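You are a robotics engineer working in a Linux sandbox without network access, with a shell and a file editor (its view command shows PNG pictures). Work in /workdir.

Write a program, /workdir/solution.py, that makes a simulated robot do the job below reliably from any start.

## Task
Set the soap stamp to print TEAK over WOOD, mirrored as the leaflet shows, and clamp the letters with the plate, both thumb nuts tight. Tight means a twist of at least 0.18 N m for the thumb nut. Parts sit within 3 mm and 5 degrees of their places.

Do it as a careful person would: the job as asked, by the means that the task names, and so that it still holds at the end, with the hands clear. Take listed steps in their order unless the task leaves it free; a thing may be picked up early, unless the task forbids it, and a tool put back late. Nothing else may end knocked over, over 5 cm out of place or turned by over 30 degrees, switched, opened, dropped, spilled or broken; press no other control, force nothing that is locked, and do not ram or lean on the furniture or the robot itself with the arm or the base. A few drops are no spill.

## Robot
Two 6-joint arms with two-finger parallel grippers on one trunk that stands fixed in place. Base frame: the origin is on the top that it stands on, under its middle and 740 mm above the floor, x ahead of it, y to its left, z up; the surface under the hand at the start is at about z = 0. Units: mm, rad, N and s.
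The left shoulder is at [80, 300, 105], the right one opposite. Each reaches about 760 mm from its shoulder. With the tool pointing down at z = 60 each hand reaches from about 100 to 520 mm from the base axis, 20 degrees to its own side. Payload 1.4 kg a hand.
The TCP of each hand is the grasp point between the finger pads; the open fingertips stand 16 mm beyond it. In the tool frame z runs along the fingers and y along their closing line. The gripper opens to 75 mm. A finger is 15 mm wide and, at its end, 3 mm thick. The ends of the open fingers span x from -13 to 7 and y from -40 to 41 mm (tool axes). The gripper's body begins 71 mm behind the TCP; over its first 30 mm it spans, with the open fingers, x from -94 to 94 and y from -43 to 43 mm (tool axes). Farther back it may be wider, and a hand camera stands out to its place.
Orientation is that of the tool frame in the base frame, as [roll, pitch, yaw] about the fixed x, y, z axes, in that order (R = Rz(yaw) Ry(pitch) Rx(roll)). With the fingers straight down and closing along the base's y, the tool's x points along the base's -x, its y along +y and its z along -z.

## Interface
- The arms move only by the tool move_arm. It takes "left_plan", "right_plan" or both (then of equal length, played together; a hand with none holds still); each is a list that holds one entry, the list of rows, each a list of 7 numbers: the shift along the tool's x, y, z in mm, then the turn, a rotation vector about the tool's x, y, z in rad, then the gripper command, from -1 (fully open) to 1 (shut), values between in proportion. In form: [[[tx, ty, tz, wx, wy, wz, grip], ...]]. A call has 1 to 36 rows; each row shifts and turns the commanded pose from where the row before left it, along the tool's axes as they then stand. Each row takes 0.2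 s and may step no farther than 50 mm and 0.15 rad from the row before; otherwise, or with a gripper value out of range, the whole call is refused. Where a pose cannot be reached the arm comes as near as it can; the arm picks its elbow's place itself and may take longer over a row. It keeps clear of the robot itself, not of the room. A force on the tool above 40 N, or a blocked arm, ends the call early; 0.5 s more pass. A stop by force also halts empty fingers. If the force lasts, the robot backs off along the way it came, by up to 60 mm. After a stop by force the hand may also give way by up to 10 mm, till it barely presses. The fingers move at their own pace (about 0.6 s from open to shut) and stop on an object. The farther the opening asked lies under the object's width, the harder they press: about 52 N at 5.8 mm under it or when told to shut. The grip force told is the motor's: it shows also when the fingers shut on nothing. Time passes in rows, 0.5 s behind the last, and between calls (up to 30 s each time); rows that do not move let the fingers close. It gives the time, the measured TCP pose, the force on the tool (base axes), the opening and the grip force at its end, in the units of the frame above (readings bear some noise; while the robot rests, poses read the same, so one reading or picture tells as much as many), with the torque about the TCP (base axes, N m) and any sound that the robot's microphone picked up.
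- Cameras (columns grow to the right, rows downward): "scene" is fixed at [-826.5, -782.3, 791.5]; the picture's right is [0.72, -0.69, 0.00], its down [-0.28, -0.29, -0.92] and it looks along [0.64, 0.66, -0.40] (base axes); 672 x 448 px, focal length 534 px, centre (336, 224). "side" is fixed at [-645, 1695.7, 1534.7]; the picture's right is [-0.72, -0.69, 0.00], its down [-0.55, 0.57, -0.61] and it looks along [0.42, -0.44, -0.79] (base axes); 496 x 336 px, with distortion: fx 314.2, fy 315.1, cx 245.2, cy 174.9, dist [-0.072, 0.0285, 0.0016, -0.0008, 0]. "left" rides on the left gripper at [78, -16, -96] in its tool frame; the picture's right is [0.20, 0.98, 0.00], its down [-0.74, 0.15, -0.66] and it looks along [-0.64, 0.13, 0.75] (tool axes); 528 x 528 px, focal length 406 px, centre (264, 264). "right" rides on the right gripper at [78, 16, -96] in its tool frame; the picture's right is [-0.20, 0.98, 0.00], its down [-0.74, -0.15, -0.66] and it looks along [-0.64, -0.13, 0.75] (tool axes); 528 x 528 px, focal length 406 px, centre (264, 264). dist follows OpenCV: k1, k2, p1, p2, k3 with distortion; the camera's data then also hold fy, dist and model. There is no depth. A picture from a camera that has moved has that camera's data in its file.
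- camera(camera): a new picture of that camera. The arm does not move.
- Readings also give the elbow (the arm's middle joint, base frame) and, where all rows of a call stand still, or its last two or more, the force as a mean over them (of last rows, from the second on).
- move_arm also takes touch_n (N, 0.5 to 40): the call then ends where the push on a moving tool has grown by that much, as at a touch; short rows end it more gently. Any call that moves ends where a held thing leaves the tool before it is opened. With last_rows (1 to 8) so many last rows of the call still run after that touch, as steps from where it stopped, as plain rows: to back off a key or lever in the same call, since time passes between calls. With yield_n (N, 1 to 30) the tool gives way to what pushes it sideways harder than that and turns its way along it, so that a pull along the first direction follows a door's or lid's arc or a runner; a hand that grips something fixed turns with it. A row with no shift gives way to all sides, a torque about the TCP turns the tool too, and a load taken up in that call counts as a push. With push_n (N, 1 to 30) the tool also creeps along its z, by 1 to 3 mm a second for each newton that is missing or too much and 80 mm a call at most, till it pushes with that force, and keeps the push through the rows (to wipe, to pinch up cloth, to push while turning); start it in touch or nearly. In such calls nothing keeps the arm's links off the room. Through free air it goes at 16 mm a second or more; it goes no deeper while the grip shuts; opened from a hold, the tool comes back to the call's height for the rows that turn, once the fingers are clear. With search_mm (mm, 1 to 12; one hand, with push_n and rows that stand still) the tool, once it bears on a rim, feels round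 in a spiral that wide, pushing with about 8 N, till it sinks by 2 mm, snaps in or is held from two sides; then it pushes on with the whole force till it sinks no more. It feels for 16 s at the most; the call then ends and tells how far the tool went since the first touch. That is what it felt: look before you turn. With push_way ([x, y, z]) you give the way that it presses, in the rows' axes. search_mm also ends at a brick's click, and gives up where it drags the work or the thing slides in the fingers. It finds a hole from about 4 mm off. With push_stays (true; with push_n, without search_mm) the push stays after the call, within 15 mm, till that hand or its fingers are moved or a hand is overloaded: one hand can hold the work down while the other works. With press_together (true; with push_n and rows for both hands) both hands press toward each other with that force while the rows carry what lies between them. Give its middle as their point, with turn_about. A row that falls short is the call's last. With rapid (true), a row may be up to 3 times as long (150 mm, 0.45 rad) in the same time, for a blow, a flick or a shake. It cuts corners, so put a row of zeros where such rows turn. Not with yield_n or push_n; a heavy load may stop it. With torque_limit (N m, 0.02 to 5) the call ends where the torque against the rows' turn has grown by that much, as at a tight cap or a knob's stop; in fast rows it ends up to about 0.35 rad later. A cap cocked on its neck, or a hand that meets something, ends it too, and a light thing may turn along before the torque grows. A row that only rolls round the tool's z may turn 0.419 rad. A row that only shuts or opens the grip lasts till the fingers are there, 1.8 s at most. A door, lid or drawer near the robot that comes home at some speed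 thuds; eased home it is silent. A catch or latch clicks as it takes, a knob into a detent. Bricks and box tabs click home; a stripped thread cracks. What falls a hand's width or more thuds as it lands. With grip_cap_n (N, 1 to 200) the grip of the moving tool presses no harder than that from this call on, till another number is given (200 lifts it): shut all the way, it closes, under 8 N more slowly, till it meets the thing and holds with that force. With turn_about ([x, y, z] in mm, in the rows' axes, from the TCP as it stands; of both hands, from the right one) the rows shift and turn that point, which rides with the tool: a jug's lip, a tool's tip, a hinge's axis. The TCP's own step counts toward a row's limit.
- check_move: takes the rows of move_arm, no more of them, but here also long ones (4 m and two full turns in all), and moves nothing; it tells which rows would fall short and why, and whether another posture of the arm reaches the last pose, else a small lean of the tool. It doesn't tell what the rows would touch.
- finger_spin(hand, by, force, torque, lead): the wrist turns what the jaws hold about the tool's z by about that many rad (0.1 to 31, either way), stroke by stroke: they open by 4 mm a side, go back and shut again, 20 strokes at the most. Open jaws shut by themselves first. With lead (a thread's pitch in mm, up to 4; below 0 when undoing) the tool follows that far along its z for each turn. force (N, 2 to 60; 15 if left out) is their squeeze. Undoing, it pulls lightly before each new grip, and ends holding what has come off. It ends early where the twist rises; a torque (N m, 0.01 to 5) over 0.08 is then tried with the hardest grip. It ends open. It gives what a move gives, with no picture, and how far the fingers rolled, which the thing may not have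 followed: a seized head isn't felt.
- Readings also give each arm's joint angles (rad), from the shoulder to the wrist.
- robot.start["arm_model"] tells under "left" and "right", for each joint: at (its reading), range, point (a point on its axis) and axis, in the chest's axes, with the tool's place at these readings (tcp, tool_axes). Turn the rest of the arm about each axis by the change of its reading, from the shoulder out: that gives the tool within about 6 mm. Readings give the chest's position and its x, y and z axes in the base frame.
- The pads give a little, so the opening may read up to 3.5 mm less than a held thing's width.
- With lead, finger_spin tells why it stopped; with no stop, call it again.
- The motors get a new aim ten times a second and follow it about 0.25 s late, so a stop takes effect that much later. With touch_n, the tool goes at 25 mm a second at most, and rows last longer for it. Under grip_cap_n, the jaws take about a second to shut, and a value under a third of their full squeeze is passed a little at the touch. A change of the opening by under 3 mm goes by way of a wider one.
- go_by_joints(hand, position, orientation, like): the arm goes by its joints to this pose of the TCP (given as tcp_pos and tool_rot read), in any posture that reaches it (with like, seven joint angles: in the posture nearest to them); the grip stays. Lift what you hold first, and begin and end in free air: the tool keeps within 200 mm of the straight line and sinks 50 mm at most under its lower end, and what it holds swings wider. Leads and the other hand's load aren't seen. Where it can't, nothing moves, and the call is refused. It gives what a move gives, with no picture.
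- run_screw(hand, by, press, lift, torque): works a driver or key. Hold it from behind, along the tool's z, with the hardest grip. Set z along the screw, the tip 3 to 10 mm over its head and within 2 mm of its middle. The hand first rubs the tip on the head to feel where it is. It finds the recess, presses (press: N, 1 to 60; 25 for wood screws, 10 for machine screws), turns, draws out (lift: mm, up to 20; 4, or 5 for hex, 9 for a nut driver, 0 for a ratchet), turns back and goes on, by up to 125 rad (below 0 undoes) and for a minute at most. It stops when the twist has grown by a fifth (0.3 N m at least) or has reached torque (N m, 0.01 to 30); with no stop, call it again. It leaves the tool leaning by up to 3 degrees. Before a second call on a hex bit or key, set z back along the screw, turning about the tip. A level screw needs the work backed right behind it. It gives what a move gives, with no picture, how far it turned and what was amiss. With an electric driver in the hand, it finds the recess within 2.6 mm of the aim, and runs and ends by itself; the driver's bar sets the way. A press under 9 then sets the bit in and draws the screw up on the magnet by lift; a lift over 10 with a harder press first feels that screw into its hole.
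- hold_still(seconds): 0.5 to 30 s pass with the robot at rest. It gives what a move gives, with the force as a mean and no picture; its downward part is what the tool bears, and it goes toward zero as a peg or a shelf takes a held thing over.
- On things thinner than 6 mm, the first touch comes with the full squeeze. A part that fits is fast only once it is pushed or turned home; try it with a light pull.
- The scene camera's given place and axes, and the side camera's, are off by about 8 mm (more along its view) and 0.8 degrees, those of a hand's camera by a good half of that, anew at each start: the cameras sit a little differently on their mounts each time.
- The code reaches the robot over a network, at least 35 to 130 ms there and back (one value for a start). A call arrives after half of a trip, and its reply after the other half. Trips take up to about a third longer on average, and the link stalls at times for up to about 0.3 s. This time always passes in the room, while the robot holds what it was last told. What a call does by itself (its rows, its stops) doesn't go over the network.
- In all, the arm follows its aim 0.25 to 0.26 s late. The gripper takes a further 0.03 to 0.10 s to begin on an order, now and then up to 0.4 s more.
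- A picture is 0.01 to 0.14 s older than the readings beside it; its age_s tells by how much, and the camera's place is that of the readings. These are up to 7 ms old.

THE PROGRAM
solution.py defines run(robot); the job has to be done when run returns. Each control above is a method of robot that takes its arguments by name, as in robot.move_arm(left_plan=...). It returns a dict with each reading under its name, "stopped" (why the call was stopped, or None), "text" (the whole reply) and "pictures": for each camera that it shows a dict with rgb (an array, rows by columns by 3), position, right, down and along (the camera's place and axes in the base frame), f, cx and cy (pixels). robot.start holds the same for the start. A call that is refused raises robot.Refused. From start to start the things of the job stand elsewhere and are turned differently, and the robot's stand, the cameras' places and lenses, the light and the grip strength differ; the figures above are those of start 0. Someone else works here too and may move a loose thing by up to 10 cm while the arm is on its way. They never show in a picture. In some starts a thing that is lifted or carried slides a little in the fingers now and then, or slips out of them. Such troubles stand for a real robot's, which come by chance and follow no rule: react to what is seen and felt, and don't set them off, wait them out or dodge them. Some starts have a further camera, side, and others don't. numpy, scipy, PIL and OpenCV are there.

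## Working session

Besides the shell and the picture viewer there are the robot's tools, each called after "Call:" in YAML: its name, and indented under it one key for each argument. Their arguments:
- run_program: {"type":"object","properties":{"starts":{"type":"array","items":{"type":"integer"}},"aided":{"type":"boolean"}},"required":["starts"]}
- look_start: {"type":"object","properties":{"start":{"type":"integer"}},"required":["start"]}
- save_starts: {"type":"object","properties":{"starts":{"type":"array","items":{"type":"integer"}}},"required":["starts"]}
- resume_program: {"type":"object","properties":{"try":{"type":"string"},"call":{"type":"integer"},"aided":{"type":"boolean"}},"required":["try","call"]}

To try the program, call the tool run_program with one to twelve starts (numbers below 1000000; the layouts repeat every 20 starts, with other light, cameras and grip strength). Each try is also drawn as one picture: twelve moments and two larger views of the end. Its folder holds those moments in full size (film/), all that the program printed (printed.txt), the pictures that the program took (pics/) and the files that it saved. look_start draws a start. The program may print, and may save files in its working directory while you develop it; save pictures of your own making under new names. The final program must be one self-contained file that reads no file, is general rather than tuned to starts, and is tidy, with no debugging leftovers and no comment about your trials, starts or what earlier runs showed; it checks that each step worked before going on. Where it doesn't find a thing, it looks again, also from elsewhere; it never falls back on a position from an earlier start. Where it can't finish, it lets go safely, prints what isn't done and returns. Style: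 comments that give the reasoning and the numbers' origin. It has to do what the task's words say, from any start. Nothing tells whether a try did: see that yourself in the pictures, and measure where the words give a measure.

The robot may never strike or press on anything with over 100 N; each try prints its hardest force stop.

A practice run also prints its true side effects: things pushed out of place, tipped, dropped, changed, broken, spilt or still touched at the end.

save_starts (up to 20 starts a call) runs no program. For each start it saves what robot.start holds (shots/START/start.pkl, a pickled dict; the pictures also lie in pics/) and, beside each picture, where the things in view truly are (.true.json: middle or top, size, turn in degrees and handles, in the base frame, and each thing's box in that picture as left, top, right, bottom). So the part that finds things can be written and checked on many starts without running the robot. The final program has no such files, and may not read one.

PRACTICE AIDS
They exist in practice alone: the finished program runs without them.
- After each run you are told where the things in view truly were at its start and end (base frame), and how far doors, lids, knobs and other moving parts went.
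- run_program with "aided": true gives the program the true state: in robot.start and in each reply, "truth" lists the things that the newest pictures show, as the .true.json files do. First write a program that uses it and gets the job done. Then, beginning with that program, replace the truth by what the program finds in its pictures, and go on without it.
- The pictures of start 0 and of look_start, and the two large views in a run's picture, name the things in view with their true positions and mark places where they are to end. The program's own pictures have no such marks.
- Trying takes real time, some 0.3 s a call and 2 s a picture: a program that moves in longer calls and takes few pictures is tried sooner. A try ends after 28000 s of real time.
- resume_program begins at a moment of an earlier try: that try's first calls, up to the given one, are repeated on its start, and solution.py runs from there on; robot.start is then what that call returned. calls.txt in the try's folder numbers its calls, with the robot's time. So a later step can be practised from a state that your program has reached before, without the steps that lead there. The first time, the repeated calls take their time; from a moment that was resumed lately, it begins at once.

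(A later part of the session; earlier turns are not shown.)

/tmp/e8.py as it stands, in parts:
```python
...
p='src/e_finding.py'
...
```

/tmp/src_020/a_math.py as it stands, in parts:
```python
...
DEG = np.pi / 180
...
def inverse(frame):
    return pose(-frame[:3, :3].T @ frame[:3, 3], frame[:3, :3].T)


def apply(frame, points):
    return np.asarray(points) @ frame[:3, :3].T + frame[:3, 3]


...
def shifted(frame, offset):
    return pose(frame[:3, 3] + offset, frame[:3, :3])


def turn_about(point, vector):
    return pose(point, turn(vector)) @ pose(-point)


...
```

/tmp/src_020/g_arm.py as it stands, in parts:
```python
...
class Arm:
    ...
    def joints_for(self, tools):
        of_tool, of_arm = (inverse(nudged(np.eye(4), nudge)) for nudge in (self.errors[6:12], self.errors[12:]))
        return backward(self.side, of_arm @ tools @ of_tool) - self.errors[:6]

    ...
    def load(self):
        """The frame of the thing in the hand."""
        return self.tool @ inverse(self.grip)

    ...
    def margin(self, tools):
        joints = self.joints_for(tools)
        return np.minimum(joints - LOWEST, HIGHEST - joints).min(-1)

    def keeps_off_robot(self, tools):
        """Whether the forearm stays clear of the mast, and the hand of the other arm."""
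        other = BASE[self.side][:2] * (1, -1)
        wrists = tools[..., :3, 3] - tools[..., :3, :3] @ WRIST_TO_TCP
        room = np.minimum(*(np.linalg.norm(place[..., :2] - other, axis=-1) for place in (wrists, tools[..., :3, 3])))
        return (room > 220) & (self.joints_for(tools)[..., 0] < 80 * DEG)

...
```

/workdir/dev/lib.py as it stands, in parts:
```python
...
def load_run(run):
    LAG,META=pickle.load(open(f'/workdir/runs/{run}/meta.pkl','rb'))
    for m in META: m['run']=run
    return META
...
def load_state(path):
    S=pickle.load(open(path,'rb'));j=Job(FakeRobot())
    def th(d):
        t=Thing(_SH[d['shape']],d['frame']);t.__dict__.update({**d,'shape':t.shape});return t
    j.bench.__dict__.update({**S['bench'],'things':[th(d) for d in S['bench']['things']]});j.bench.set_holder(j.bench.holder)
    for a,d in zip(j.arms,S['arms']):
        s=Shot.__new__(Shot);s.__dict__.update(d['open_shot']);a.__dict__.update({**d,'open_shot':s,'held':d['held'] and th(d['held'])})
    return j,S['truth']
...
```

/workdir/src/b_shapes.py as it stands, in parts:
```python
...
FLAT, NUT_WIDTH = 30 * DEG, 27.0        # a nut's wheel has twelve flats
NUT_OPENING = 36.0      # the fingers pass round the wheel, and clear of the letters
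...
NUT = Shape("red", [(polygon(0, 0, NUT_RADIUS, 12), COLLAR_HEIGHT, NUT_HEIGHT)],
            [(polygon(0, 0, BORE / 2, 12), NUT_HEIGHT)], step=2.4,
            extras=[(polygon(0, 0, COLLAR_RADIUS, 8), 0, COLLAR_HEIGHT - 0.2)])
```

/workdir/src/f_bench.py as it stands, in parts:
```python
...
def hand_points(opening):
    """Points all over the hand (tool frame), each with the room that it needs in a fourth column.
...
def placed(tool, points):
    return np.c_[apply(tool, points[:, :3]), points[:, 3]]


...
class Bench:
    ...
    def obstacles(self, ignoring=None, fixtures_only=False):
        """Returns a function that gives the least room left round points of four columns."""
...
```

```bash
cd /workdir; for s in 107 114; do echo == $s; n=$(grep -n "STATE plate" runs/023_start$s/log.txt | cut -d: -f1); sed -n "$n,+32p" runs/023_start$s/log.txt | cut -c1-190; tail -3 runs/023_start$s/log.txt | cut -c1-200; done; grep -c SETBACK runs/023_*/log.txt
```

```text
== 107
[c269 p81 t538] STATE plate at call 269
[c269 p81 t538] PLAN red None 0.00 w5.1 [ 299. -349.   18.] yaw 21 tilt 0 | true nut d=[ 1.7 -1.4  0.8] yaw 53.0 tilt 0
[c269 p81 t538]      right direct 40.0 1.2 [0. 0. 0.] grip [ 0.  0. 23.] z [ 0.  0. -1.] joints [ -4.   6. 120.  52.  88. -39.] cpu 66
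[c272 p82 t547]   take None 0.00 w5.0 [ 0.45  0.81 -0.64] [-0.    0.    0.89] | true nut d=[ 1.8 -0.5  0.2] yaw 53.0 tilt 0
[c274 p83 t550]   take None 0.00 w5.3 [ 0.08  0.51 -0.74] [-0.    0.    0.71] | true nut d=[ 1.5 -0.9  0.1] yaw 53.0 tilt 0
[c276 p83 t553]   grip w 26.0 miss [ 0.02 -0.75 -0.22] [ 0.05 -0.05 -0.09] f [ 0.5 -0.5 -0.7]
[c278 p84 t554]    slip? [0.8, 0.8, 0.48]
[c278 p84 t554]   fit hold 0.83 39 [-0.19  0.64  0.25] [-0.03 -0.05  0.08]
[c280 p85 t561]    slip? [0.77, 0.79, 0.47]
[c280 p85 t561]   fit hold 0.81 38 [ 0.1  -0.03 -0.35] [-0.02  0.48 -0.05]
[c280 p85 t561]   fit holder 0.77 37 [ 0.43 -1.02  0.64] [0.12 0.05 0.19]
[c284 p85 t570]    stud -1.89 [ 0.48 -0.31 -2.26] f [0.1 1.1 6.9]
[c286 p85 t572]    stud -2.26 [-0.15 -0.49 -2.16] f [0.9 2.1 5.9]
[c288 p85 t576]    stud -2.16 [-0.99  0.77 -1.94] f [0.3 2.  6.3]
[c290 p85 t578]    stud -1.94 [-0.16  0.74 -2.09] f [1.8 2.1 6.8]
[c292 p85 t582]    stud -2.09 [ 0.32  1.66 -2.02] f [0.9 2.1 7.6]
[c294 p85 t584]    stud -2.02 [ 0.59  0.33 -2.07] f [0.9 1.6 6.5]
[c296 p85 t587]    stud -2.07 [-0.91  0.55 -2.3 ] f [-0.6  3.2  7.8]
[c298 p85 t590]    stud -2.3 [-0.57 -0.55 -4.9 ] f [-2.3 -2.8  1. ]
[c302 p85 t594]    stroke 0.0 False 26.0 [-0.29  0.22 -0.03]
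[c306 p85 t598]    stroke 0.0 False 26.0 [-0.17  0.14  0.  ]
[c310 p85 t603]    stroke 0.0 False 26.0 [-0.01 -0.02 -0.01]
[c314 p85 t607]    stroke 0.0 False 26.0 [-0.29  0.22 -0.02]
[c318 p85 t611]    stroke 0.0 False 26.0 [-0.05  0.08  0.  ]
[c322 p85 t615]    stroke 0.0 False 26.0 [-0.03  0.1   0.01]
[c326 p85 t619]    stroke 0.0 False 26.2 [-0.01  0.01  0.  ]
[c330 p85 t623]    stroke 0.0 False 26.0 [0.01 0.03 0.01]
[c334 p85 t627]    stroke 0.0 False 26.0 [-0.08  0.07 -0.04]
[c338 p85 t631]    stroke 0.0 False 26.0 [-0.01  0.1   0.01]
[c342 p85 t636]    stroke 0.0 False 26.0 [-0.03  0.08  0.  ]
[c346 p85 t640]    stroke 0.0 False 26.0 [0.03 0.05 0.03]
[c350 p85 t644]    stroke 0.0 False 26.0 [0.   0.03 0.02]
[c354 p85 t648]    stroke 0.0 False 26.0 [-0.04  0.02  0.  ]
[c814 p85 t1127]    stroke 0.0 False 26.0 [-0.01  0.08  0.01]
[c818 p85 t1131]    stroke 0.0 False 26.0 [ 0.01  0.01 -0.01]
[c822 p85 t1142] END real 2386 cpu 82
== 114
[c364 p110 t710] STATE plate at call 364
[c364 p110 t710] PLAN red None 0.00 w4.5 [334. 126.  18.] yaw 19 tilt 0 | true nut d=[1.3 0.4 0.7] yaw 171.0 tilt 0
[c364 p110 t710]      left direct 40.0 1.2 [0. 0. 0.] grip [ 0.  0. 23.] z [ 0.  0. -1.] joints [ 25.  19. 103.  58.  92.  57.] cpu 91
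[c367 p111 t719]   take None 0.00 w4.8 [-2.4   2.43 -1.28] [0.   0.   0.26] | true nut d=[-1.8  1.9 -0.6] yaw 171.0 tilt 0
[c369 p112 t722]   take None 0.00 w5.3 [-2.31  2.71 -1.27] [-0.    0.   -0.21] | true nut d=[-1.9  2.2 -0.5] yaw 171.0 tilt 0
[c371 p112 t725]   grip w 26.2 miss [-0.6   0.41  0.47] [ 0.29 -0.16 -0.  ] f [-0.9  0.6  1.6]
[c373 p113 t726]   fit hold 0.96 46 [ 0.23 -0.3   0.28] [0.13 0.06 0.17]
[c376 p114 t735]   fit hold 0.90 37 [ 0.28  0.41 -0.95] [0.15 0.77 0.12]
[c376 p114 t735]   fit holder 0.92 106 [-0.04 -2.02 -2.05] [ 0.09 -0.27 -0.03]
[c380 p114 t744]    stud 0.05 [-0.64 -0.83 -0.01] f [ 2.1 -1.7  7.1]
[c382 p114 t746]    stud -0.01 [-0.38 -0.68 -0.03] f [ 1.  -1.4  6.3]
[c384 p114 t750]    stud -0.03 [-0.06 -0.5   0.19] f [ 2.  -2.8  7.2]
[c386 p114 t752]    stud 0.19 [ 0.26 -1.48  0.02] f [ 0.3 -1.8  7. ]
[c388 p114 t755]    stud 0.02 [ 0.46 -0.82  0.19] f [ 1.4 -3.9  8.7]
[c390 p114 t758]    stud 0.19 [ 0.11  0.4  -0.11] f [-1.7  1.3  3.4]
[c392 p114 t761]    stud -0.11 [-1.49  0.04 -0.39] f [ 0.5 -1.8  8.2]
[c394 p114 t764]    stud -0.39 [-0.48  0.57 -2.24] f [ 0.9 -2.2  2.5]
[c398 p114 t768]    stroke 0.0 False 25.9 [-0.13  0.03  0.  ]
[c402 p114 t772]    stroke 0.0 False 25.9 [0.02 0.12 0.01]
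[c406 p114 t776]    stroke 0.0 False 25.9 [-0.09  0.09 -0.01]
[c410 p114 t780]    stroke 0.0 False 25.9 [-0.1   0.09 -0.04]
[c414 p114 t784]    stroke 0.0 False 25.9 [0.   0.05 0.02]
[c418 p114 t788]    stroke 0.0 False 25.9 [-0.03  0.02  0.05]
[c422 p114 t792]    stroke 0.0 False 25.9 [-0.14 -0.09  0.  ]
[c426 p114 t796]    stroke 0.0 False 25.9 [0.08 0.09 0.02]
[c430 p114 t800]    stroke 0.0 False 25.9 [-0.01  0.02  0.03]
[c434 p114 t804]    stroke 0.0 False 25.9 [0.23 0.28 0.01]
[c438 p114 t808]    stroke 0.0 False 25.9 [-0.02  0.09 -0.02]
[c442 p114 t812]    stroke 0.0 False 25.9 [0.01 0.01 0.  ]
[c446 p114 t816]    stroke 0.0 False 25.9 [-0.06  0.02 -0.05]
[c450 p114 t820]    stroke 0.0 False 25.9 [0.   0.16 0.02]
[c454 p114 t825]    stroke 0.0 False 25.9 [-0.11 -0.25 -0.03]
[c458 p114 t829]    stroke 0.0 False 25.9 [ 0.02  0.08 -0.03]
[c911 p114 t1293]    stroke 0.0 False 25.9 [0.02 0.04 0.02]
[c915 p114 t1297]    stroke 0.0 False 26.2 [ 0.01 -0.01  0.03]
[c919 p114 t1307] END real 2490 cpu 107
runs/023_start100/log.txt:0
runs/023_start104/log.txt:0
runs/023_start105/log.txt:2
runs/023_start106/log.txt:8
runs/023_start107/log.txt:0
runs/023_start109/log.txt:5
runs/023_start112/log.txt:0
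runs/023_start113/log.txt:1
runs/023_start114/log.txt:0
runs/023_start117/log.txt:1
runs/023_start118/log.txt:0
runs/023_start119/log.txt:2
```

```bash
cd /workdir && cat > /tmp/w1.py <<'E'
def dbg(*a):pass
exec(open('/workdir/dev/lib.py').read())
for run,pic in (('023_start107',85),('023_start114',114),('022_start94',142)):
    j,truth=load_state(f'/workdir/runs/{run}/state_plate.pkl');m=[m for m in load_run(run) if m['pic']==pic][0]
    a=[a for a in j.arms if a.side==m['side']][0]
    tool=m['camera']@m['hand'];load=tool@inverse(m['grip'])
    print(run,apply(inverse(j.bench.holder),load[:3,3]))
    d=-(apply(inverse(j.bench.holder),load[:3,3])[2]-12)
    j.bench.things=[t for t in j.bench.things if not(t.shape is NUT and not t.in_place)]
    room=j.bench.obstacles();pts=hand_points(NUT_OPENING)
    for k in range(-7,8):
        T=shifted(turn_about(load[:3,3],-k*FLAT*Z)@tool,d*Z)
        P=placed(T,pts);r=[room(p[None]) for p in P]
        print(k,(a.joints_for(T)/DEG).round(),'margin %.3f'%a.margin(T),a.keeps_off_robot(T),'room %.1f'%room(P),pts[np.argmin(r)])
E
python3 /tmp/w1.py; grep -n "LOWEST\|HIGHEST" src/d_kin.py; sed -n 1,45p src/d_kin.py
```

```text
023_start107 [-74.26  -1.28  37.96]
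-7 [51. 68. 13. 96. 87. 38.] margin -0.220 True room 12.2 [ -7.  -19.5  16.    0. ]
-6 [49. 63. 23. 91. 87. 66.] margin -0.058 True room 12.2 [ -7.  -19.5  16.    0. ]
-5 [49. 50. 47. 80. 87. 96.] margin 0.144 True room 12.2 [ -7.  -19.5  16.    0. ]
-4 [ 50.  43.  60.  74.  87. 127.] margin -0.158 True room 12.2 [ -7.  -19.5  16.    0. ]
-3 [ 52.  39.  67.  72.  87. 159.] margin -0.722 True room 12.2 [ -7.  -19.5  16.    0. ]
-2 [  55.   38.   68.   71.   87. -168.] margin -0.867 True room 12.2 [ -7.  -19.5  16.    0. ]
-1 [  58.   41.   63.   73.   87. -135.] margin -0.297 True room 12.2 [ -7. -18.  16.   0.]
0 [  59.   47.   52.   78.   87. -104.] margin 0.173 True room 12.2 [  5.5 -18.   16.    0. ]
1 [ 59.  58.  33.  87.  87. -74.] margin 0.023 True room 12.2 [ -2.83 -19.5   16.     0.  ]
2 [ 58.  68.  13.  96.  87. -45.] margin -0.220 True room 12.2 [ -7.  -19.5  16.    0. ]
3 [ 56.  69.  13.  95.  87. -17.] margin -0.220 True room 12.2 [ -7.  -19.5  16.    0. ]
4 [53. 69. 13. 95. 87. 10.] margin -0.220 True room 12.2 [ -7.  -19.5  16.    0. ]
5 [51. 68. 13. 96. 87. 38.] margin -0.220 True room 12.2 [ -7.  -19.5  16.    0. ]
6 [49. 63. 23. 91. 87. 66.] margin -0.058 True room 12.2 [ -7.  -19.5  16.    0. ]
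7 [49. 50. 47. 80. 87. 96.] margin 0.144 True room 12.2 [ -7.  -19.5  16.    0. ]
023_start114 [-75.12  -0.53  36.91]
-7 [ 38.  39.  66.  74.  91. 109.] margin 0.157 True room 12.4 [ -7.  -19.5  16.    0. ]
-6 [37. 47. 53. 80. 91. 79.] margin 0.139 True room 12.4 [ -7.  -19.5  16.    0. ]
-5 [38. 57. 35. 89. 92. 50.] margin -0.010 True room 12.4 [ -7.  -19.5  16.    0. ]
-4 [41. 68. 14. 99. 92. 22.] margin -0.200 True room 12.4 [ -7.  -19.5  16.    0. ]
-3 [43. 68. 14. 99. 92. -5.] margin -0.200 True room 12.4 [ -7.  -19.5  16.    0. ]
-2 [ 46.  67.  14.  99.  93. -33.] margin -0.200 True room 12.4 [ -7.  -19.5  16.    0. ]
-1 [ 48.  54.  40.  86.  93. -61.] margin 0.026 True room 12.4 [ -7.  -19.5  16.    0. ]
0 [ 49.  45.  57.  79.  93. -90.] margin 0.164 True room 12.4 [ -7.  -19.5  16.    0. ]
1 [  48.   38.   69.   73.   93. -121.] margin -0.044 True room 12.5 [ -7. -18.  16.   0.]
2 [  46.   33.   76.   70.   93. -153.] margin -0.607 True room 12.5 [-7. 18. 16.  0.]
3 [ 43.  32.  78.  69.  92. 174.] margin -0.978 True room 12.4 [ -2.83 -18.    16.     0.  ]
4 [ 40.  34.  75.  70.  92. 141.] margin -0.400 True room 12.4 [ -7.  -19.5  16.    0. ]
5 [ 38.  39.  66.  74.  91. 109.] margin 0.157 True room 12.4 [ -7.  -19.5  16.    0. ]
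6 [37. 47. 53. 80. 91. 79.] margin 0.139 True room 12.4 [ -7.  -19.5  16.    0. ]
7 [38. 57. 35. 89. 92. 50.] margin -0.010 True room 12.4 [ -7.  -19.5  16.    0. ]
022_start94 [-72.73   0.56  38.61]
-7 [ 38.  41.  63.  76.  92. 109.] margin 0.151 True room 12.1 [ -7.  -19.5  16.    0. ]
-6 [38. 49. 50. 82. 92. 79.] margin 0.106 True room 12.1 [ -7.  -19.5  16.    0. ]
-5 [39. 59. 31. 91. 93. 50.] margin -0.046 True room 12.1 [ -7.  -19.5  16.    0. ]
-4 [41. 68. 14. 99. 93. 22.] margin -0.201 True room 12.1 [ -7.  -19.5  16.    0. ]
-3 [44. 68. 14. 98. 93. -5.] margin -0.201 True room 12.1 [ -7.  -19.5  16.    0. ]
-2 [ 46.  67.  14.  98.  93. -32.] margin -0.201 True room 12.1 [ -7.  -19.5  16.    0. ]
-1 [ 48.  54.  40.  86.  92. -61.] margin 0.040 True room 12.1 [ -7.  -19.5  16.    0. ]
0 [ 49.  45.  56.  78.  92. -90.] margin 0.167 True room 12.1 [ -7.  -19.5  16.    0. ]
1 [  48.   39.   67.   74.   92. -121.] margin -0.047 True room 12.1 [ -7.  -19.5  16.    0. ]
2 [  46.   35.   74.   71.   92. -153.] margin -0.610 True room 12.1 [  5.5 -18.   16.    0. ]
3 [ 43.  34.  76.  71.  92. 174.] margin -0.978 True room 12.1 [ -2.83 -19.5   16.     0.  ]
4 [ 40.  36.  72.  73.  92. 141.] margin -0.403 True room 12.1 [ -7.  -19.5  16.    0. ]
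5 [ 38.  41.  63.  76.  92. 109.] margin 0.151 True room 12.1 [ -7.  -19.5  16.    0. ]
6 [38. 49. 50. 82. 92. 79.] margin 0.106 True room 12.1 [ -7.  -19.5  16.    0. ]
7 [39. 59. 31. 91. 93. 50.] margin -0.046 True room 12.1 [ -7.  -19.5  16.    0. ]
8:LOWEST = np.array([-2.583, -1.536, 0.45, -1.536, 0.035, -2.059])      # at 0.24 the elbow is straight
9:HIGHEST = np.array([3.019, 2.059, 3.054, 1.536, 3.107, 2.059])
# ----------------------------------------------------------------------------------------------
# The arms' geometry, from robot.start["arm_model"] taken back to zero angles
# ----------------------------------------------------------------------------------------------

BASE = {side: np.array([60.0, -300.0 * sign, 105.0]) for side, sign in HANDED.items()}
SHOULDER, UPPER_ARM, FOREARM, WRIST_DROP = 20.0, 264.0, np.array([245.0, 0, 60.0]), 74.0
WRIST_TO_TCP = np.array([44.0, 0, 166.3])
LOWEST = np.array([-2.583, -1.536, 0.45, -1.536, 0.035, -2.059])      # at 0.24 the elbow is straight
HIGHEST = np.array([3.019, 2.059, 3.054, 1.536, 3.107, 2.059])
DOWN = np.diag([-1.0, 1.0, -1.0])       # fingers down, the camera looking along the base's x


def forward(side, joints):
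    sign = HANDED[side]
    swing, shoulder, elbow, bend, lean, roll = joints
    pitch = turn((shoulder + elbow + bend - np.pi) * Y)
    wrist = (SHOULDER * X + turn(shoulder * Y) @ (UPPER_ARM * Z)
             + turn((shoulder + elbow - np.pi / 2) * Y) @ FOREARM - pitch @ (WRIST_DROP * Z))
    tool = pitch @ turn(-sign * (lean - np.pi / 2) * X) @ turn(-sign * roll * Z) @ DOWN
    return pose(BASE[side], turn(sign * swing * Z)) @ pose(wrist + tool @ WRIST_TO_TCP, tool)


def corner_angle(side, other_side, opposite):
    return np.arccos(np.clip((side ** 2 + other_side ** 2 - opposite ** 2) / (2 * side * other_side), -1, 1))


def backward(side, tool):
    """Joint angles for a tool pose, or for an array of them. Out of reach, the elbow is past its limit."""
    sign = HANDED[side]
    wrist = tool[..., :3, 3] - tool[..., :3, :3] @ WRIST_TO_TCP - BASE[side]
    swing = np.arctan2(wrist[..., 1], wrist[..., 0])
    axes = tool[..., :3, :3] @ DOWN
    cos, sin = np.cos(swing)[..., None], np.sin(swing)[..., None]
    ahead, across = cos * axes[..., 0, :] + sin * axes[..., 1, :], cos * axes[..., 1, :] - sin * axes[..., 0, :]
    pitch = np.arctan2(ahead[..., 2], axes[..., 2, 2])
    lean, roll = -np.arcsin(np.clip(across[..., 2], -1, 1)), np.arctan2(across[..., 0], across[..., 1])
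    out = np.hypot(wrist[..., 0], wrist[..., 1]) - SHOULDER + WRIST_DROP * np.sin(pitch)
    up = wrist[..., 2] + WRIST_DROP * np.cos(pitch)
    span, forearm = np.hypot(out, up), norm(FOREARM)
    shoulder = np.arctan2(out, up) - corner_angle(UPPER_ARM, span, forearm)
    elbow = np.pi - corner_angle(UPPER_ARM, forearm, span) + np.arctan2(FOREARM[2], FOREARM[0])
    return np.stack([sign * swing, shoulder, elbow, pitch + np.pi - shoulder - elbow,
                     np.pi / 2 - sign * lean, -sign * roll], -1)
```

```bash
cd /workdir && grep -n "PLAN brass O\|STATE\|END" runs/023_start100/log.txt | cut -c1-120; n=$(grep -n "PLAN brass O" runs/023_start100/log.txt | head -1 | cut -d: -f1); sed -n "$n,+110p" runs/023_start100/log.txt | grep -v "slip?" | cut -c1-150
```

```text
26:[c48 p24 t94] STATE survey at call 48
154:[c229 p69 t509] PLAN brass O 1.12 w4.1 [ 233. -157.   26.] yaw 85 tilt 0 | true  o  d=[-0.4  0.3 -0.3] yaw 84.0 tilt
171:[c249 p74 t546] PLAN brass O 0.47 w3.6 [448. 316.  25.] yaw 144 tilt 0 | true  o  d=[-2.7  1.9 -0.8] yaw 144.0 tilt 
211:[c299 p87 t650] STATE letters at call 299
242:[c582 p200 t1517] END real 2270 cpu 157
[c229 p69 t509] PLAN brass O 1.12 w4.1 [ 233. -157.   26.] yaw 85 tilt 0 | true  o  d=[-0.4  0.3 -0.3] yaw 84.0 tilt 0
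[c229 p69 t509]      right direct 28.0 1.2 [0. 0. 0.] grip [ 1.5  0.  36. ] z [ 0.  0. -1.] joints [ 47.   1. 123.  56.  92. -40.] cpu 68
[c231 p70 t514]   take O 1.31 w4.2 [-1.07 -1.01 -0.24] [-0.    0.   -1.82] | true  o  d=[ 0.5 -0.9 -0.5] yaw 84.0 tilt 0
[c233 p71 t517]   take O 1.10 w3.8 [-1.26 -0.87 -0.27] [-0.    0.   -2.61] | true  o  d=[ 0.3 -1.  -0.6] yaw 84.0 tilt 0
[c235 p71 t520]   grip w 13.2 miss [ 0.32 -0.95 -0.55] [-0.08 -0.13  0.36] f [-0.6 -0.7  0. ]
[c237 p72 t522]   fit hold 0.79 44 [-0.76  0.4   0.41] [ 0.81  0.29 -0.05]
[c239 p73 t526]   fit hold 0.77 47 [ 0.1  -0.19  0.06] [ 0.29 -0.32  0.33]
[c239 p73 t526]   fit holder 0.68 57 [ 0.76 -0.25  0.88] [-0.96  0.01  0.44]
[c240 p73 t528]     over [2.88 2.71 3.28] f [-1.9   0.32 -0.2 ]
[c241 p73 t529]     touch [ 2.5   4.14 -3.91] f [-2.2  -0.33  2.49]
[c242 p73 t532]     slid [-0.67  0.43 -3.92] f [ 2.1  -0.49 -1.21]
[c243 p73 t538]     down [  1.35   2.11 -10.04] f [-2.9   0.56  3.71]
[c244 p73 t541]     straight [ 1.71  2.4  -9.78] f [-1.19  1.23  4.62]
[c249 p74 t546]   fit holder 0.91 86 [ 1.14  1.72 -0.41] [-0.18 -0.1  -0.16]
[c249 p74 t546]    letter O 0.77 0.77
[c249 p74 t546] PLAN brass O 0.47 w3.6 [448. 316.  25.] yaw 144 tilt 0 | true  o  d=[-2.7  1.9 -0.8] yaw 144.0 tilt 0
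[c249 p74 t546]      left direct 28.0 1.2 [0. 0. 0.] grip [10.  -0.  35.2] z [-0.28  0.   -0.96] joints [ -3.  22.  96.  49.  80. -36.] cpu 70
[c252 p75 t556]   take O 0.57 w4.6 [-0.58  0.58  0.6 ] [-0.  -0.   1.6] | true  o  d=[-2.6  1.1 -0.2] yaw 144.0 tilt 0
[c254 p76 t559]   take O 0.75 w5.3 [-3.17 -0.07 -2.47] [-0.   -0.    0.18] | true  o  d=[-0.1  0.1 -3.3] yaw 144.0 tilt 0
[c256 p76 t563]   grip w 13.2 miss [-0.55 -0.44  1.24] [-0.09 -0.07  0.07] f [-1.   0.2  0. ]
[c258 p77 t564]   fit hold 0.69 40 [ 0.8  -0.62  0.33] [-0.32 -0.84 -0.71]
[c260 p78 t569]   fit hold 0.44 11 [ 0.05 -0.39 -4.33] [ 0.15 -0.21  0.07]
[c260 p78 t569]   fit holder 0.75 97 [-2.28 -0.07  0.66] [-0.7   0.12  0.23]
[c261 p78 t571]     over [2.02 4.1  4.09] f [-2.3  -0.68 -0.81]
[c262 p78 t572]     touch [ 1.93  4.5  -5.38] f [-0.8  -0.29 -0.71]
[c263 p78 t575]     slid [-2.28 -0.44 -6.57] f [0.8  1.79 0.82]
[c264 p78 t581]     down [-1.4  -0.98 -8.83] f [-0.93 -2.41  8.97]
[c265 p78 t584]     straight [-2.07  0.2  -7.57] f [1.49 1.3  7.82]
[c270 p79 t590]   fit holder 0.76 60 [-0.57  0.77 -0.4 ] [-0.19 -0.1   0.07]
[c270 p79 t590]    letter O 0.29 0.62
[c273 p80 t593]   fit holder 0.73 80 [-2.16  0.37  1.44] [0.25 0.16 0.24]
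[c273 p80 t593]    letter O 0.27 0.55
[c277 p81 t604]   fit holder 0.70 119 [-0.77  0.39 -0.62] [-0.32  0.18  0.09]
[c277 p81 t604]    letter O 0.64 0.68
[c279 p82 t608]   fit holder 0.97 92 [-0.53  0.66  0.17] [-0.07 -0.07  0.12]
[c279 p82 t608]    letter O 0.68 0.71
[c279 p82 t608] PLAN brass D 1.71 w5.4 [ 304. -220.   25.] yaw 123 tilt 0 | true  d  d=[-1.7 -1.3 -0.9] yaw 122.0 tilt 0
[c279 p82 t608]      right direct 28.0 1.2 [0. 0. 0.] grip [-2.5  0.  35.7] z [-0.14  0.   -0.99] joints [ 13.   1. 122.  54.  99.  68.] cpu 74
[c281 p83 t615]   take D 2.02 w5.1 [ 0.02 -1.84  0.75] [ 0.   -0.   -2.45] | true  d  d=[-0.2 -0.3 -0.2] yaw 122.0 tilt 0
[c283 p84 t618]   take D 1.93 w4.6 [ 0.09 -1.45  1.16] [ 0.   -0.   -2.24] | true  d  d=[-0.5 -0.5  0.2] yaw 122.0 tilt 0
[c285 p84 t621]   grip w 12.9 miss [-0.37 -0.88 -1.18] [ 0.2  -0.1  -0.16] f [-0.8 -0.5 -1.1]
[c287 p85 t622]   fit hold 0.93 55 [1.06 0.07 0.71] [-0.53 -2.54  1.03]
[c289 p86 t630]   fit hold 0.83 63 [-0.03  0.25 -0.02] [ 0.04 -0.06  0.28]
[c289 p86 t630]   fit holder 0.63 55 [0.19 0.37 0.49] [-0.24  0.03  0.26]
[c290 p86 t632]     over [3.27 3.73 2.39] f [ 1.4  -1.69 -2.61]
[c291 p86 t633]     touch [ 3.27  3.79 -2.26] f [-1.2   0.58  5.  ]
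[c292 p86 t636]     slid [ 0.52 -0.41 -2.31] f [0.91 2.   0.41]
[c293 p86 t642]     down [ 2.01  1.28 -8.2 ] f [ 0.99 -1.22  3.4 ]
[c294 p86 t645]     straight [ 2.08  1.67 -7.75] f [ 1.2  -0.32  4.2 ]
[c299 p87 t650]   fit holder 0.95 41 [0.15 0.7  0.09] [-0.09 -0.08 -0.15]
[c299 p87 t650]    letter D 0.76 0.76
[c299 p87 t650] STATE letters at call 299
[c302 p88 t654]   fit holder 0.94 102 [0.16 0.67 0.59] [-0.03 -0.28 -0.15]
[c302 p88 t654]    letter T 0.9 0.9
[c302 p88 t654]    letter E 0.76 0.76
[c302 p88 t654]    letter A 0.82 0.82
[c302 p88 t654]    letter K 0.84 0.84
[c302 p88 t654]    letter W 0.74 0.74
[c302 p88 t654]    letter O 0.29 0.53
[c302 p88 t654]    letter O 0.63 0.65
[c304 p89 t656]   fit holder 0.88 90 [-0.46 -0.26  0.95] [ 0.22 -0.39 -0.16]
[c304 p89 t656]    letter O 0.31 0.5
[c304 p89 t656]    letter O 0.52 0.54
[c304 p89 t656]    letter D 0.63 0.63
[c307 p90 t666]   fit holder 0.69 133 [ 0.69 -0.41 -0.19] [-0.27  0.03  0.04]
[c307 p90 t666]    letter O 0.6 0.67
[c307 p90 t666]    letter O 0.26 0.53
[c307 p90 t666]    letter D 0.8 0.8
[c309 p91 t670]   fit holder 0.80 57 [-0.14 -0.35  0.6 ] [0.27 0.25 0.24]
[c309 p91 t670]    letter O 0.63 0.7
[c309 p91 t670]    letter O 0.29 0.63
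[c312 p92 t680]   fit holder 0.93 164 [-1.06 -0.56 -0.19] [-0.05 -0.02 -0.07]
[c312 p92 t680]    letter O 0.79 0.82
[c312 p92 t680]    letter O 0.12 0.38
[c314 p93 t682]   fit holder 0.98 177 [-1.42 -0.57 -0.17] [ 0.04 -0.04 -0.04]
[c314 p93 t682]    letter O 0.1 0.4
[c317 p94 t692]   fit holder 0.96 100 [-0.13 -0.48  0.31] [-0.1   0.13 -0.09]
[c317 p94 t692]    letter O 0.28 0.64
[c320 p95 t704]   fit holder 0.96 91 [-0.76  0.65  0.02] [-0.1  -0.11  0.05]
[c320 p95 t704]    letter O 0.64 0.68
[c323 p96 t715]   fit holder 0.78 133 [ 0.5  -1.48  0.94] [-0.12  0.24  0.14]
[c323 p96 t715]    letter O 0.23 0.5
[c582 p200 t1517] END real 2270 cpu 157
```

```bash
cd /workdir && python3 dev/ov.py 023_start100 77:hold 78:hold 78:holder 79:holder 81:holder 82:holder 92:holder 95:holder crop=120,150,420,450 w=450 cols=4; cat dev/ov.py; cat src/e_finding.py
```

```text
import sys,glob,cv2,numpy as np
# ov.py run  n[:tag] ... [crop=x0,y0,x1,y1] [w=400] [cols=4]
run=sys.argv[1];o=dict(a.split('=') for a in sys.argv[2:] if '=' in a);ims=[]
x0,y0,x1,y1=map(int,o.get('crop','0,0,1056,1056').split(','));w=int(o.get('w',400));cols=int(o.get('cols',4))
for a in sys.argv[2:]:
    if '=' in a: continue
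    n,_,tag=a.partition(':');fs=sorted(glob.glob(f'/workdir/runs/{run}/o{int(n):03d}_{tag or "*"}.jpg'))
    for f in fs or [None]:
        if f: im=cv2.imread(f)
        else:
            P=sorted(glob.glob(f'/workdir/runs/{run}/pics/*.png'),key=lambda p:int(p.split('/')[-1].split('_')[0]));P=[p for p in P if not p.split('/')[-1].startswith('000')]
            im=cv2.resize(cv2.imread(P[int(n)-1]),(1056,1056),interpolation=cv2.INTER_CUBIC)[::-1,::-1]
        im=np.clip(255*(im/255.)**float(o.get('g',1)),0,255).astype('u1')
        im=cv2.resize(im[y0:y1,x0:x1],(w,w*(y1-y0)//(x1-x0)),interpolation=cv2.INTER_AREA);cv2.putText(im,f.split('/')[-1][:-4] if f else n,(2,14),0,.5,(0,255,255),1);ims.append(im)
h=ims[0].shape[0];cols=min(cols,len(ims));M=np.zeros((-(-len(ims)//cols)*h,cols*w,3),'u1')
for k,i in enumerate(ims): M[k//cols*h:k//cols*h+h,k%cols*w:k%cols*w+w]=i
cv2.imwrite('/workdir/pics/m.png',M)
# ----------------------------------------------------------------------------------------------
# Finding the parts in pictures
# ----------------------------------------------------------------------------------------------

# Halfway between the hue of each material and that of the nearest other one (wood, or the board).
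HUE_LIMIT = {"blue": 0.09, "steel": -0.045, "brass": 0.09, "red": 0.11}

# The raised letters as they read on the blocks, that is mirrored: strokes 1.8 mm wide. N, I and L
# lie on the board as well and must not be mistaken for the others.
STROKES = {
    "T": [[(-5.5, 5.5), (5.5, 5.5)], [(0, 5.5), (0, -5.5)]],
    "E": [[(-5, 5.5), (4.3, 5.5), (4.3, -5.5), (-5, -5.5)], [(4.3, 0), (-3, 0)]],
    "A": [[(-5.3, -5.5), (0, 5.5), (5.3, -5.5)], [(-3, -1.4), (3, -1.4)]],
    "K": [[(4.2, 5.5), (4.2, -5.5)], [(-4.5, 5.5), (3.8, 0), (-4.5, -5.5)]],
    "W": [[(-5.7, 5.5), (-3, -5.5), (0, 2), (3, -5.5), (5.7, 5.5)]],
    "O": [[(-2.3, 5.4), (2.3, 5.4), (5.3, 2.3), (5.3, -2.3), (2.3, -5.4), (-2.3, -5.4), (-5.3, -2.3),
           (-5.3, 2.3), (-2.3, 5.4)]],
    "D": [[(4.2, 5.5), (4.2, -5.5), (-1, -5.5), (-5.2, -2.3), (-5.2, 2.3), (-1, 5.5), (4.2, 5.5)]],
    "N": [[(-4.6, 5.5), (-4.6, -5.5), (4.6, 5.5), (4.6, -5.5)]],
    "I": [[(0, 5.5), (0, -5.5)]],
    "L": [[(3.7, 5.5), (3.7, -5.5), (-4.3, -5.5)]]}
LETTERS = "".join(STROKES)
# A letter counts as read where its votes lead by this much. One good view gives an O a lead of
# about 0.4 over a D, and the other letters over 1.
SURE = 0.4


def resting_turns(*families, spin=0.0):
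    return [[turn(yaw * DEG * Z) @ turn(np.array(tip) * DEG) @ turn(spin * Z) for yaw in yaws] for tip, yaws in families]


# A block stands, lies on a flat side, or lies on its foot's flange with the head lower; its ends are
# much alike in silhouette, so each way round is tried. A nut lies flat, leans, stands on its rim or
# lies upside down.
RESTING = {
    BLOCK: resting_turns(((0, 0, 0), range(0, 180, 15)), *itertools.product(
        ((0, 90, 0), (96, 0, 0)), (range(0, 180, 15), range(180, 360, 15)))),
    NUT: resting_turns(((0, 0, 0), [0]), *[((tip, 0, 0), range(0, 360, 30)) for tip in (20, 40, 60)],
                       ((90, 0, 0), range(0, 360, 20)), ((180, 0, 0), [0]), spin=FLAT / 2)}


def evidence_of(shot, colour, view):
    """1 where a pixel has that colour, -1 where it hasn't, 0 where it is covered or washed out."""
    return np.float32(np.clip((shot.channel(colour) - HUE_LIMIT[colour]) / 0.03, glare(shot.rgb) - 1, 1) * view)


def search_flat(shots, shape, height, middle, extent):
    """Likely frames, best first, of the holder or the plate with its top face at that height."""
    cell = 3.0
    steps = np.arange(-extent - 120, extent + 120, cell)
    grid = np.stack([*np.meshgrid(middle[0] + steps, middle[1] + steps), np.full((len(steps),) * 2, height)], -1)
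    total = np.zeros(grid.shape[:2], np.float32)
    for shot in shots:
        pixels = np.float32(shot.pixel_of(grid))
        near = np.linalg.norm(grid - shot.camera[:3, 3], axis=-1) < 520
        total += near * cv2.remap(evidence_of(shot, shape.colour, shot.open_view()), pixels[..., 0], pixels[..., 1],
                                  cv2.INTER_LINEAR)
    total = np.clip(total, -1, 1)
    kernel_grid = np.stack(np.meshgrid(*[np.arange(-40, 41) * cell] * 2), -1)
    half, top = shape.corners.max(0)[:2], shape.corners[:, 2].max()
    found = []
    for yaw in np.arange(0, 180, 4) * DEG:
        outside = (np.abs(kernel_grid @ turn(yaw * Z)[:2, :2]) - half).max(-1)
        kernel = np.float32(np.where(outside < 0, 1, -0.7 * (outside > 3) * (outside < 18)))
        _, score, _, (column, row) = cv2.minMaxLoc(cv2.matchTemplate(total, kernel, cv2.TM_CCORR))
        found.append((score / (outside < 0).sum(), lying_flat(*grid[row + 40, column + 40] - top * Z, yaw)))
    return sorted(found, key=lambda entry: -entry[0])


def read_letter(shot, frame, view):
    """How well each letter, at each quarter turn, matches the block's top face (correlation)."""
    ray = unit(inverse(frame)[:3, 3] - BODY_TOP * Z)
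    steps = np.arange(-32, 33) / 4
    face = np.stack([*np.meshgrid(steps, steps), np.full((len(steps),) * 2, BODY_TOP)], -1)
    pixels = np.float32(shot.project(frame, face))
    inner = slice(6, -6)
    scores = np.zeros((len(LETTERS), 4))
    if ray[2] < 0.3 or shot.look_up(view, pixels[inner, inner].reshape(-1, 2)).mean() < 0.97:
        return scores
    seen = cv2.remap(shot.rgb[..., :2].sum(2), pixels[..., 0], pixels[..., 1], cv2.INTER_LINEAR)
    seen = np.log(np.minimum(seen, np.float32(np.percentile(seen[inner, inner], 85))) + 20)     # without glints
    # A raised stroke hides a strip of the face behind it, and a far one is blurred.
    hidden = -ray[:2] / ray[2] * (LETTER_TOP - 0.3 - BODY_TOP)
    blur = 4 * frame[2, 3] / shot.focal * 0.9
    for (index, letter), quarter in itertools.product(enumerate(LETTERS), range(4)):
        drawn = np.full(seen.shape, 255, np.uint8)
        for stroke, share in itertools.product(STROKES[letter], np.linspace(0, 1, 2 + int(norm(hidden)))):
            corners = np.array(stroke) @ turn(quarter * np.pi / 2 * Z)[:2, :2].T + share * hidden
            cv2.polylines(drawn, [np.int32((corners * 4 + 32) * 16)], False, 0, 6, shift=4)
        drawn = cv2.GaussianBlur(np.float32(drawn), (0, 0), blur)[inner, inner]
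        scores[index, quarter] = cv2.matchTemplate(seen, drawn, cv2.TM_CCOEFF_NORMED).max()
    return np.clip(scores, 0, 0.95)


def collar_side(shot, frame, view):
    """A nut's frame, turned over if the picture has the grey collar on the wheel's other face."""
    over = frame @ turn_about((COLLAR_HEIGHT + NUT_HEIGHT) / 2 * Z, np.pi * X)
    facing = unit(inverse(frame)[:3, 3] - NUT.middle)[2]
    plain, collared = (frame, over) if facing > 0 else (over, frame)
    on_wheel = view & (cv2.erode(shot.paint(shot.blank(), frame, NUT.solids), np.ones((3, 3), np.uint8)) > 0)
    rings = [shot.project(collared, ring) for ring in (circle(0.7 * COLLAR_RADIUS, 0), circle(12, COLLAR_HEIGHT))]
    collar, wheel = (shot.look_up(shot.channel("red"), ring[shot.look_up(on_wheel, ring)]) for ring in rings)
    if abs(facing) < 0.3 or min(len(collar), len(wheel)) < 6 or np.median(wheel) < HUE_LIMIT["red"]:
        return frame
    return collared if np.median(collar) < 0.3 * np.median(wheel) else plain


class Sighting:
    """A part as one picture shows it. Its frame is in the base frame."""

    def __init__(self, shot, shape, fit, view):
        frame = collar_side(shot, fit.frame, view) if shape is NUT else fit.frame
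        # A tilt that is within the error of a fit is taken for such an error.
        self.shape, self.share, self.frame = shape, fit.share, shape.levelled(shot.camera @ frame, 2.2)
        self.middle = apply(self.frame, shape.middle)
        self.distance = norm(self.middle - shot.camera[:3, 3])
        self.in_view = shot.look_up(view, shot.project(fit.frame, shape.edges[:, :3])).mean()
        self.votes, self.merit = np.zeros((len(LETTERS), 4)), fit.share
        if shape is BLOCK:
            scores = read_letter(shot, fit.frame, view)
            # Log-likelihoods. Far, slanting and badly fitted faces are misread, so they count less.
            steepness = unit(inverse(fit.frame)[:3, 3] - BODY_TOP * Z)[2]
            self.votes = -np.log(1 - scores ** 2) * (
                ramp(steepness, 0.35, 0.7) * ramp(self.distance, 420, 270) * ramp(fit.share, 0.35, 0.7))
            # A letter's top points along the foot, which is plain to see on a lying block.
            self.votes[:, 1::2] *= self.frame[2, 2] > 0.9
            crosswise = scores[:, 1::2].max() > max(0.6, scores[:, ::2].max() + 0.08)
            self.merit += 0.25 * max(0, scores[:, ::2].max() - 0.5) - 0.3 * crosswise
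        self.worth = (max(self.merit, 0) * self.in_view) ** 2 / self.distance


def sight(shot, shape, frame, view, leaning=False):
    """Fits a part near this frame. Unless it leans on something, its height and tilt are known better than its place."""
    height, tilt = (4, 0.2) if leaning or shape.leans(frame) else (2.5, 0.03)
    sightings = []
    # The flanges hardly show in a silhouette, so a standing block is tried both ways.
    for guess in [frame] + [spun(frame, np.pi / 2)] * int(shape is BLOCK and frame[2, 2] > 0.9):
        to_base = np.kron(np.eye(2), guess[:3, :3])
        trust = to_base.T @ weights(5, 5, height, tilt, tilt, 0.15) @ to_base
        guess = shot.seen_from_here(guess)
        fit = fit_shape(shot, shape, guess, trust, 8 if guess[2, 3] > 200 else 14, view, restarts=2 + 4 * (frame[2, 2] < 0.9))
        sightings.append(Sighting(shot, shape, fit, view))
    best = max(sightings, key=lambda sighting: sighting.merit)
    best.votes[:, ::2] += 3 * (best.share - min(s.share for s in sightings)) * ramp(best.distance, 420, 270)
    return best


def find_plate(shot, view, expected):
    """The plate, at an expected frame or wherever else the picture shows it; None if it doesn't."""
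    def guesses():
        yield from ((frame, 0.06) for frame in expected)
        # It lies low, on its rests or on the board, or else askew on the letters.
        for height, tilt in ((RESTS_TOP, 0.06), (45, 0.2)):
            score, frame = search_flat([shot], PLATE, height, shot.point_at(shot.centre + (0, -100), height), 200)[0]
            if score > 0.2:
                yield frame, tilt

    for frame, tilt in guesses():
        trust = weights(8, 8, 80 * tilt, tilt, 0.7 * tilt, 0.06)
        fit = fit_shape(shot, PLATE, shot.seen_from_here(frame), trust, 25, view, restarts=8)
        dbg("fit", "plate", shot, PLATE, fit, shot.seen_from_here(frame))  #DBG
        if fit.share > 0.6 and fit.matched > 40:
            return Sighting(shot, PLATE, fit, view)
    return None


def silhouette_matches(shot, shape, evidence, pixel, ground_at):
    """For each way of resting, the frame whose silhouette covers most of the colour near this pixel."""
    # Near an edge, the part may be on the one level or on the other.
    grounds = {ground_at(shot.point_at(pixel, height) + aside) for height in (4, 20, 36)
               for aside in 6 * np.array([X, -X, Y, -Y])}
    scale = min(1.0, 1.2 * apply(inverse(shot.camera), shot.point_at(pixel, max(grounds) + 12))[2] / shot.focal)
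    to_patch = np.c_[scale * np.eye(2), 60 - scale * pixel]
    patch = cv2.warpAffine(evidence, to_patch, (120, 120))
    # A block's dark letter, and a nut's collar and highlight, are parts of them.
    patch = cv2.morphologyEx(patch, cv2.MORPH_CLOSE, np.ones((5, 5) if shape is BLOCK else (15, 15), np.uint8))
    if shape is NUT:        # only the dark bore tells which way it leans
        red = np.log(cv2.warpAffine(shot.rgb[..., 0], to_patch, (120, 120), borderValue=255) + 10)
        square = np.ones((11, 11), np.uint8)
        patch[(cv2.erode(patch, square) > 0) & (cv2.morphologyEx(red, cv2.MORPH_BLACKHAT, square) > 0.4)] = -1
    results = []
    for ground, family in itertools.product(grounds, RESTING[shape]):
        tried = []
        for rotation in family:
            height = ground - ((shape.corners - shape.middle) @ rotation[2]).min()
            frame = pose(shot.point_at(pixel, height) - rotation @ shape.middle, rotation)
            drawn = np.zeros((76, 76), np.float32)
            parts = [(solid, 1) for solid in shape.solids]
            facing = unit(apply(inverse(frame), shot.camera[:3, 3]))[2]
            if abs(facing) > 0.3 and shape is NUT:
                parts.append((circle(BORE / 2, NUT_HEIGHT * (facing > 0)), -2))
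            elif facing > 0.3:      # seen from aside, a block's face is too dark to show its hue
                parts.append((shape.solids[1][4:], 0.2 + 0.8 * ramp(facing * rotation[2, 2], 0.7, 0.9)))
            for solid, value in parts:
                corners = (shot.project(shot.seen_from_here(frame), solid) - pixel) * scale + 38
                cv2.fillConvexPoly(drawn, cv2.convexHull(np.int32(corners * 16)), value, shift=4)
            _, score, _, place = cv2.minMaxLoc(cv2.matchTemplate(patch, drawn, cv2.TM_CCORR))
            moved = shot.point_at(pixel + (np.array(place) - 22) / scale, height) - shot.point_at(pixel, height)
            tried.append((score, score / max(np.abs(drawn).sum(), 1), shifted(frame, moved)))
        results.append(max(tried, key=lambda entry: entry[0]))
    return sorted(results, key=lambda entry: -entry[0])


def likeliest(shot, shape, view, matches):
    """The best sighting from these matches, if any. Most parts stand, and few lean on something."""
    best, best_odds = None, 0
    for leaning, (score, filled, frame) in itertools.product((False, True), matches):
        good = best is not None and best.share > 0.7
        if filled < 0.25 or score < (0.8 if good else 0.65) * matches[0][0] or leaning and (good or frame[2, 2] > 0.98):
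            continue
        sighting = sight(shot, shape, frame, view, leaning)
        odds = score / matches[0][0] + sighting.merit + 0.1 * (sighting.frame[2, 2] > 0.98) - 0.15 * leaning
        if sighting.share > 0.35 and odds > best_odds:
            best, best_odds = sighting, odds
    return best


def find_parts(shot, shape, view, ground_at):
    """All blocks, or all nuts, that the picture shows within 420 mm.

    From under 30 degrees above the ground, a standing block can't be told from one that lies farther off.
    """
    evidence = evidence_of(shot, shape.colour, view)
    sightings = []
    for _ in range(14):
        depth = cv2.distanceTransform(np.uint8(cv2.GaussianBlur(evidence, (0, 0), 1) > 0.3), cv2.DIST_L2, 3)
        _, radius, _, pixel = cv2.minMaxLoc(depth)
        if radius < 3:
            break
        pixel = np.array(pixel, float)
        distance = norm(shot.point_at(pixel, BOARD_TOP + 12) - shot.camera[:3, 3])
        done = cv2.circle(shot.blank(), tuple(pixel.astype(int)), int(radius + 3), 1, -1)
        if distance < min(420, 2 * (shot.camera[2, 3] - BOARD_TOP - 12)) and radius * distance / shot.focal > 2.5:
            sighting = likeliest(shot, shape, view, silhouette_matches(shot, shape, evidence, pixel, ground_at))
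            if sighting is not None:
                sightings.append(sighting)
                done |= shot.cover([(shot.seen_from_here(sighting.frame), shape)], 5)
        evidence[done > 0] = np.minimum(evidence[done > 0], 0)
    return sightings
```

View /workdir/pics/m.png

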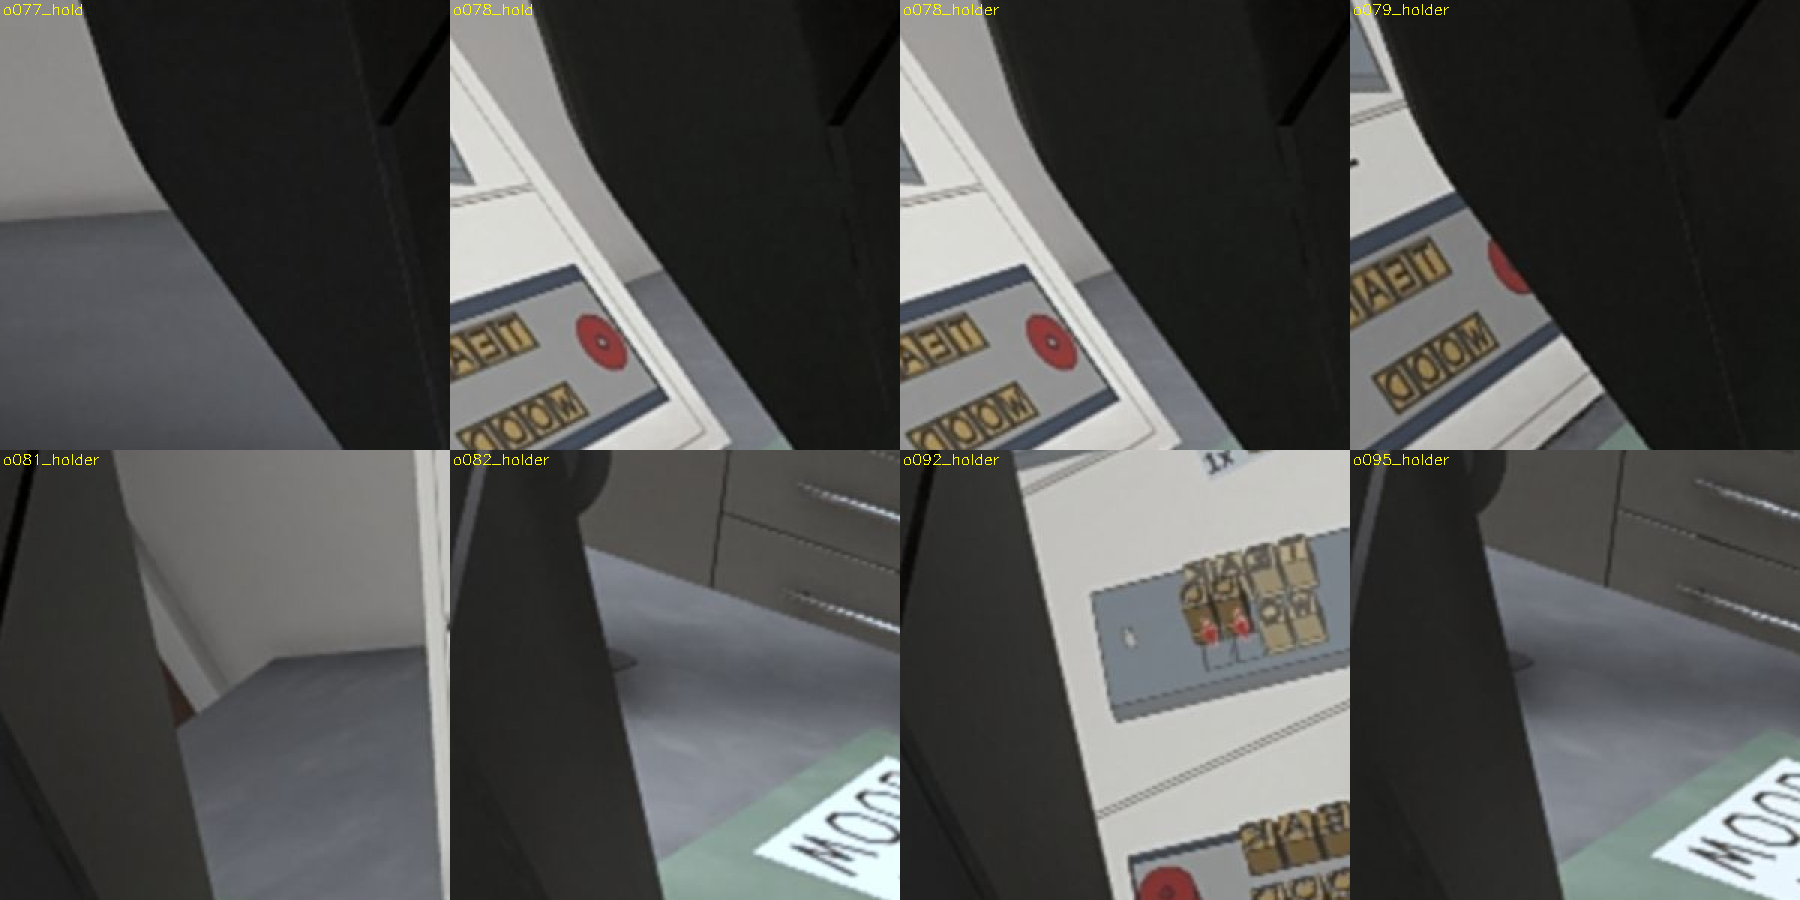

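```bash
cd /workdir && python3 dev/ov.py 023_start100 77:hold 78:hold 78:holder 79:holder 81:holder 82:holder 92:holder 95:holder crop=300,420,800,920 w=450 cols=4 g=0.7
```

```text
(no output)
```

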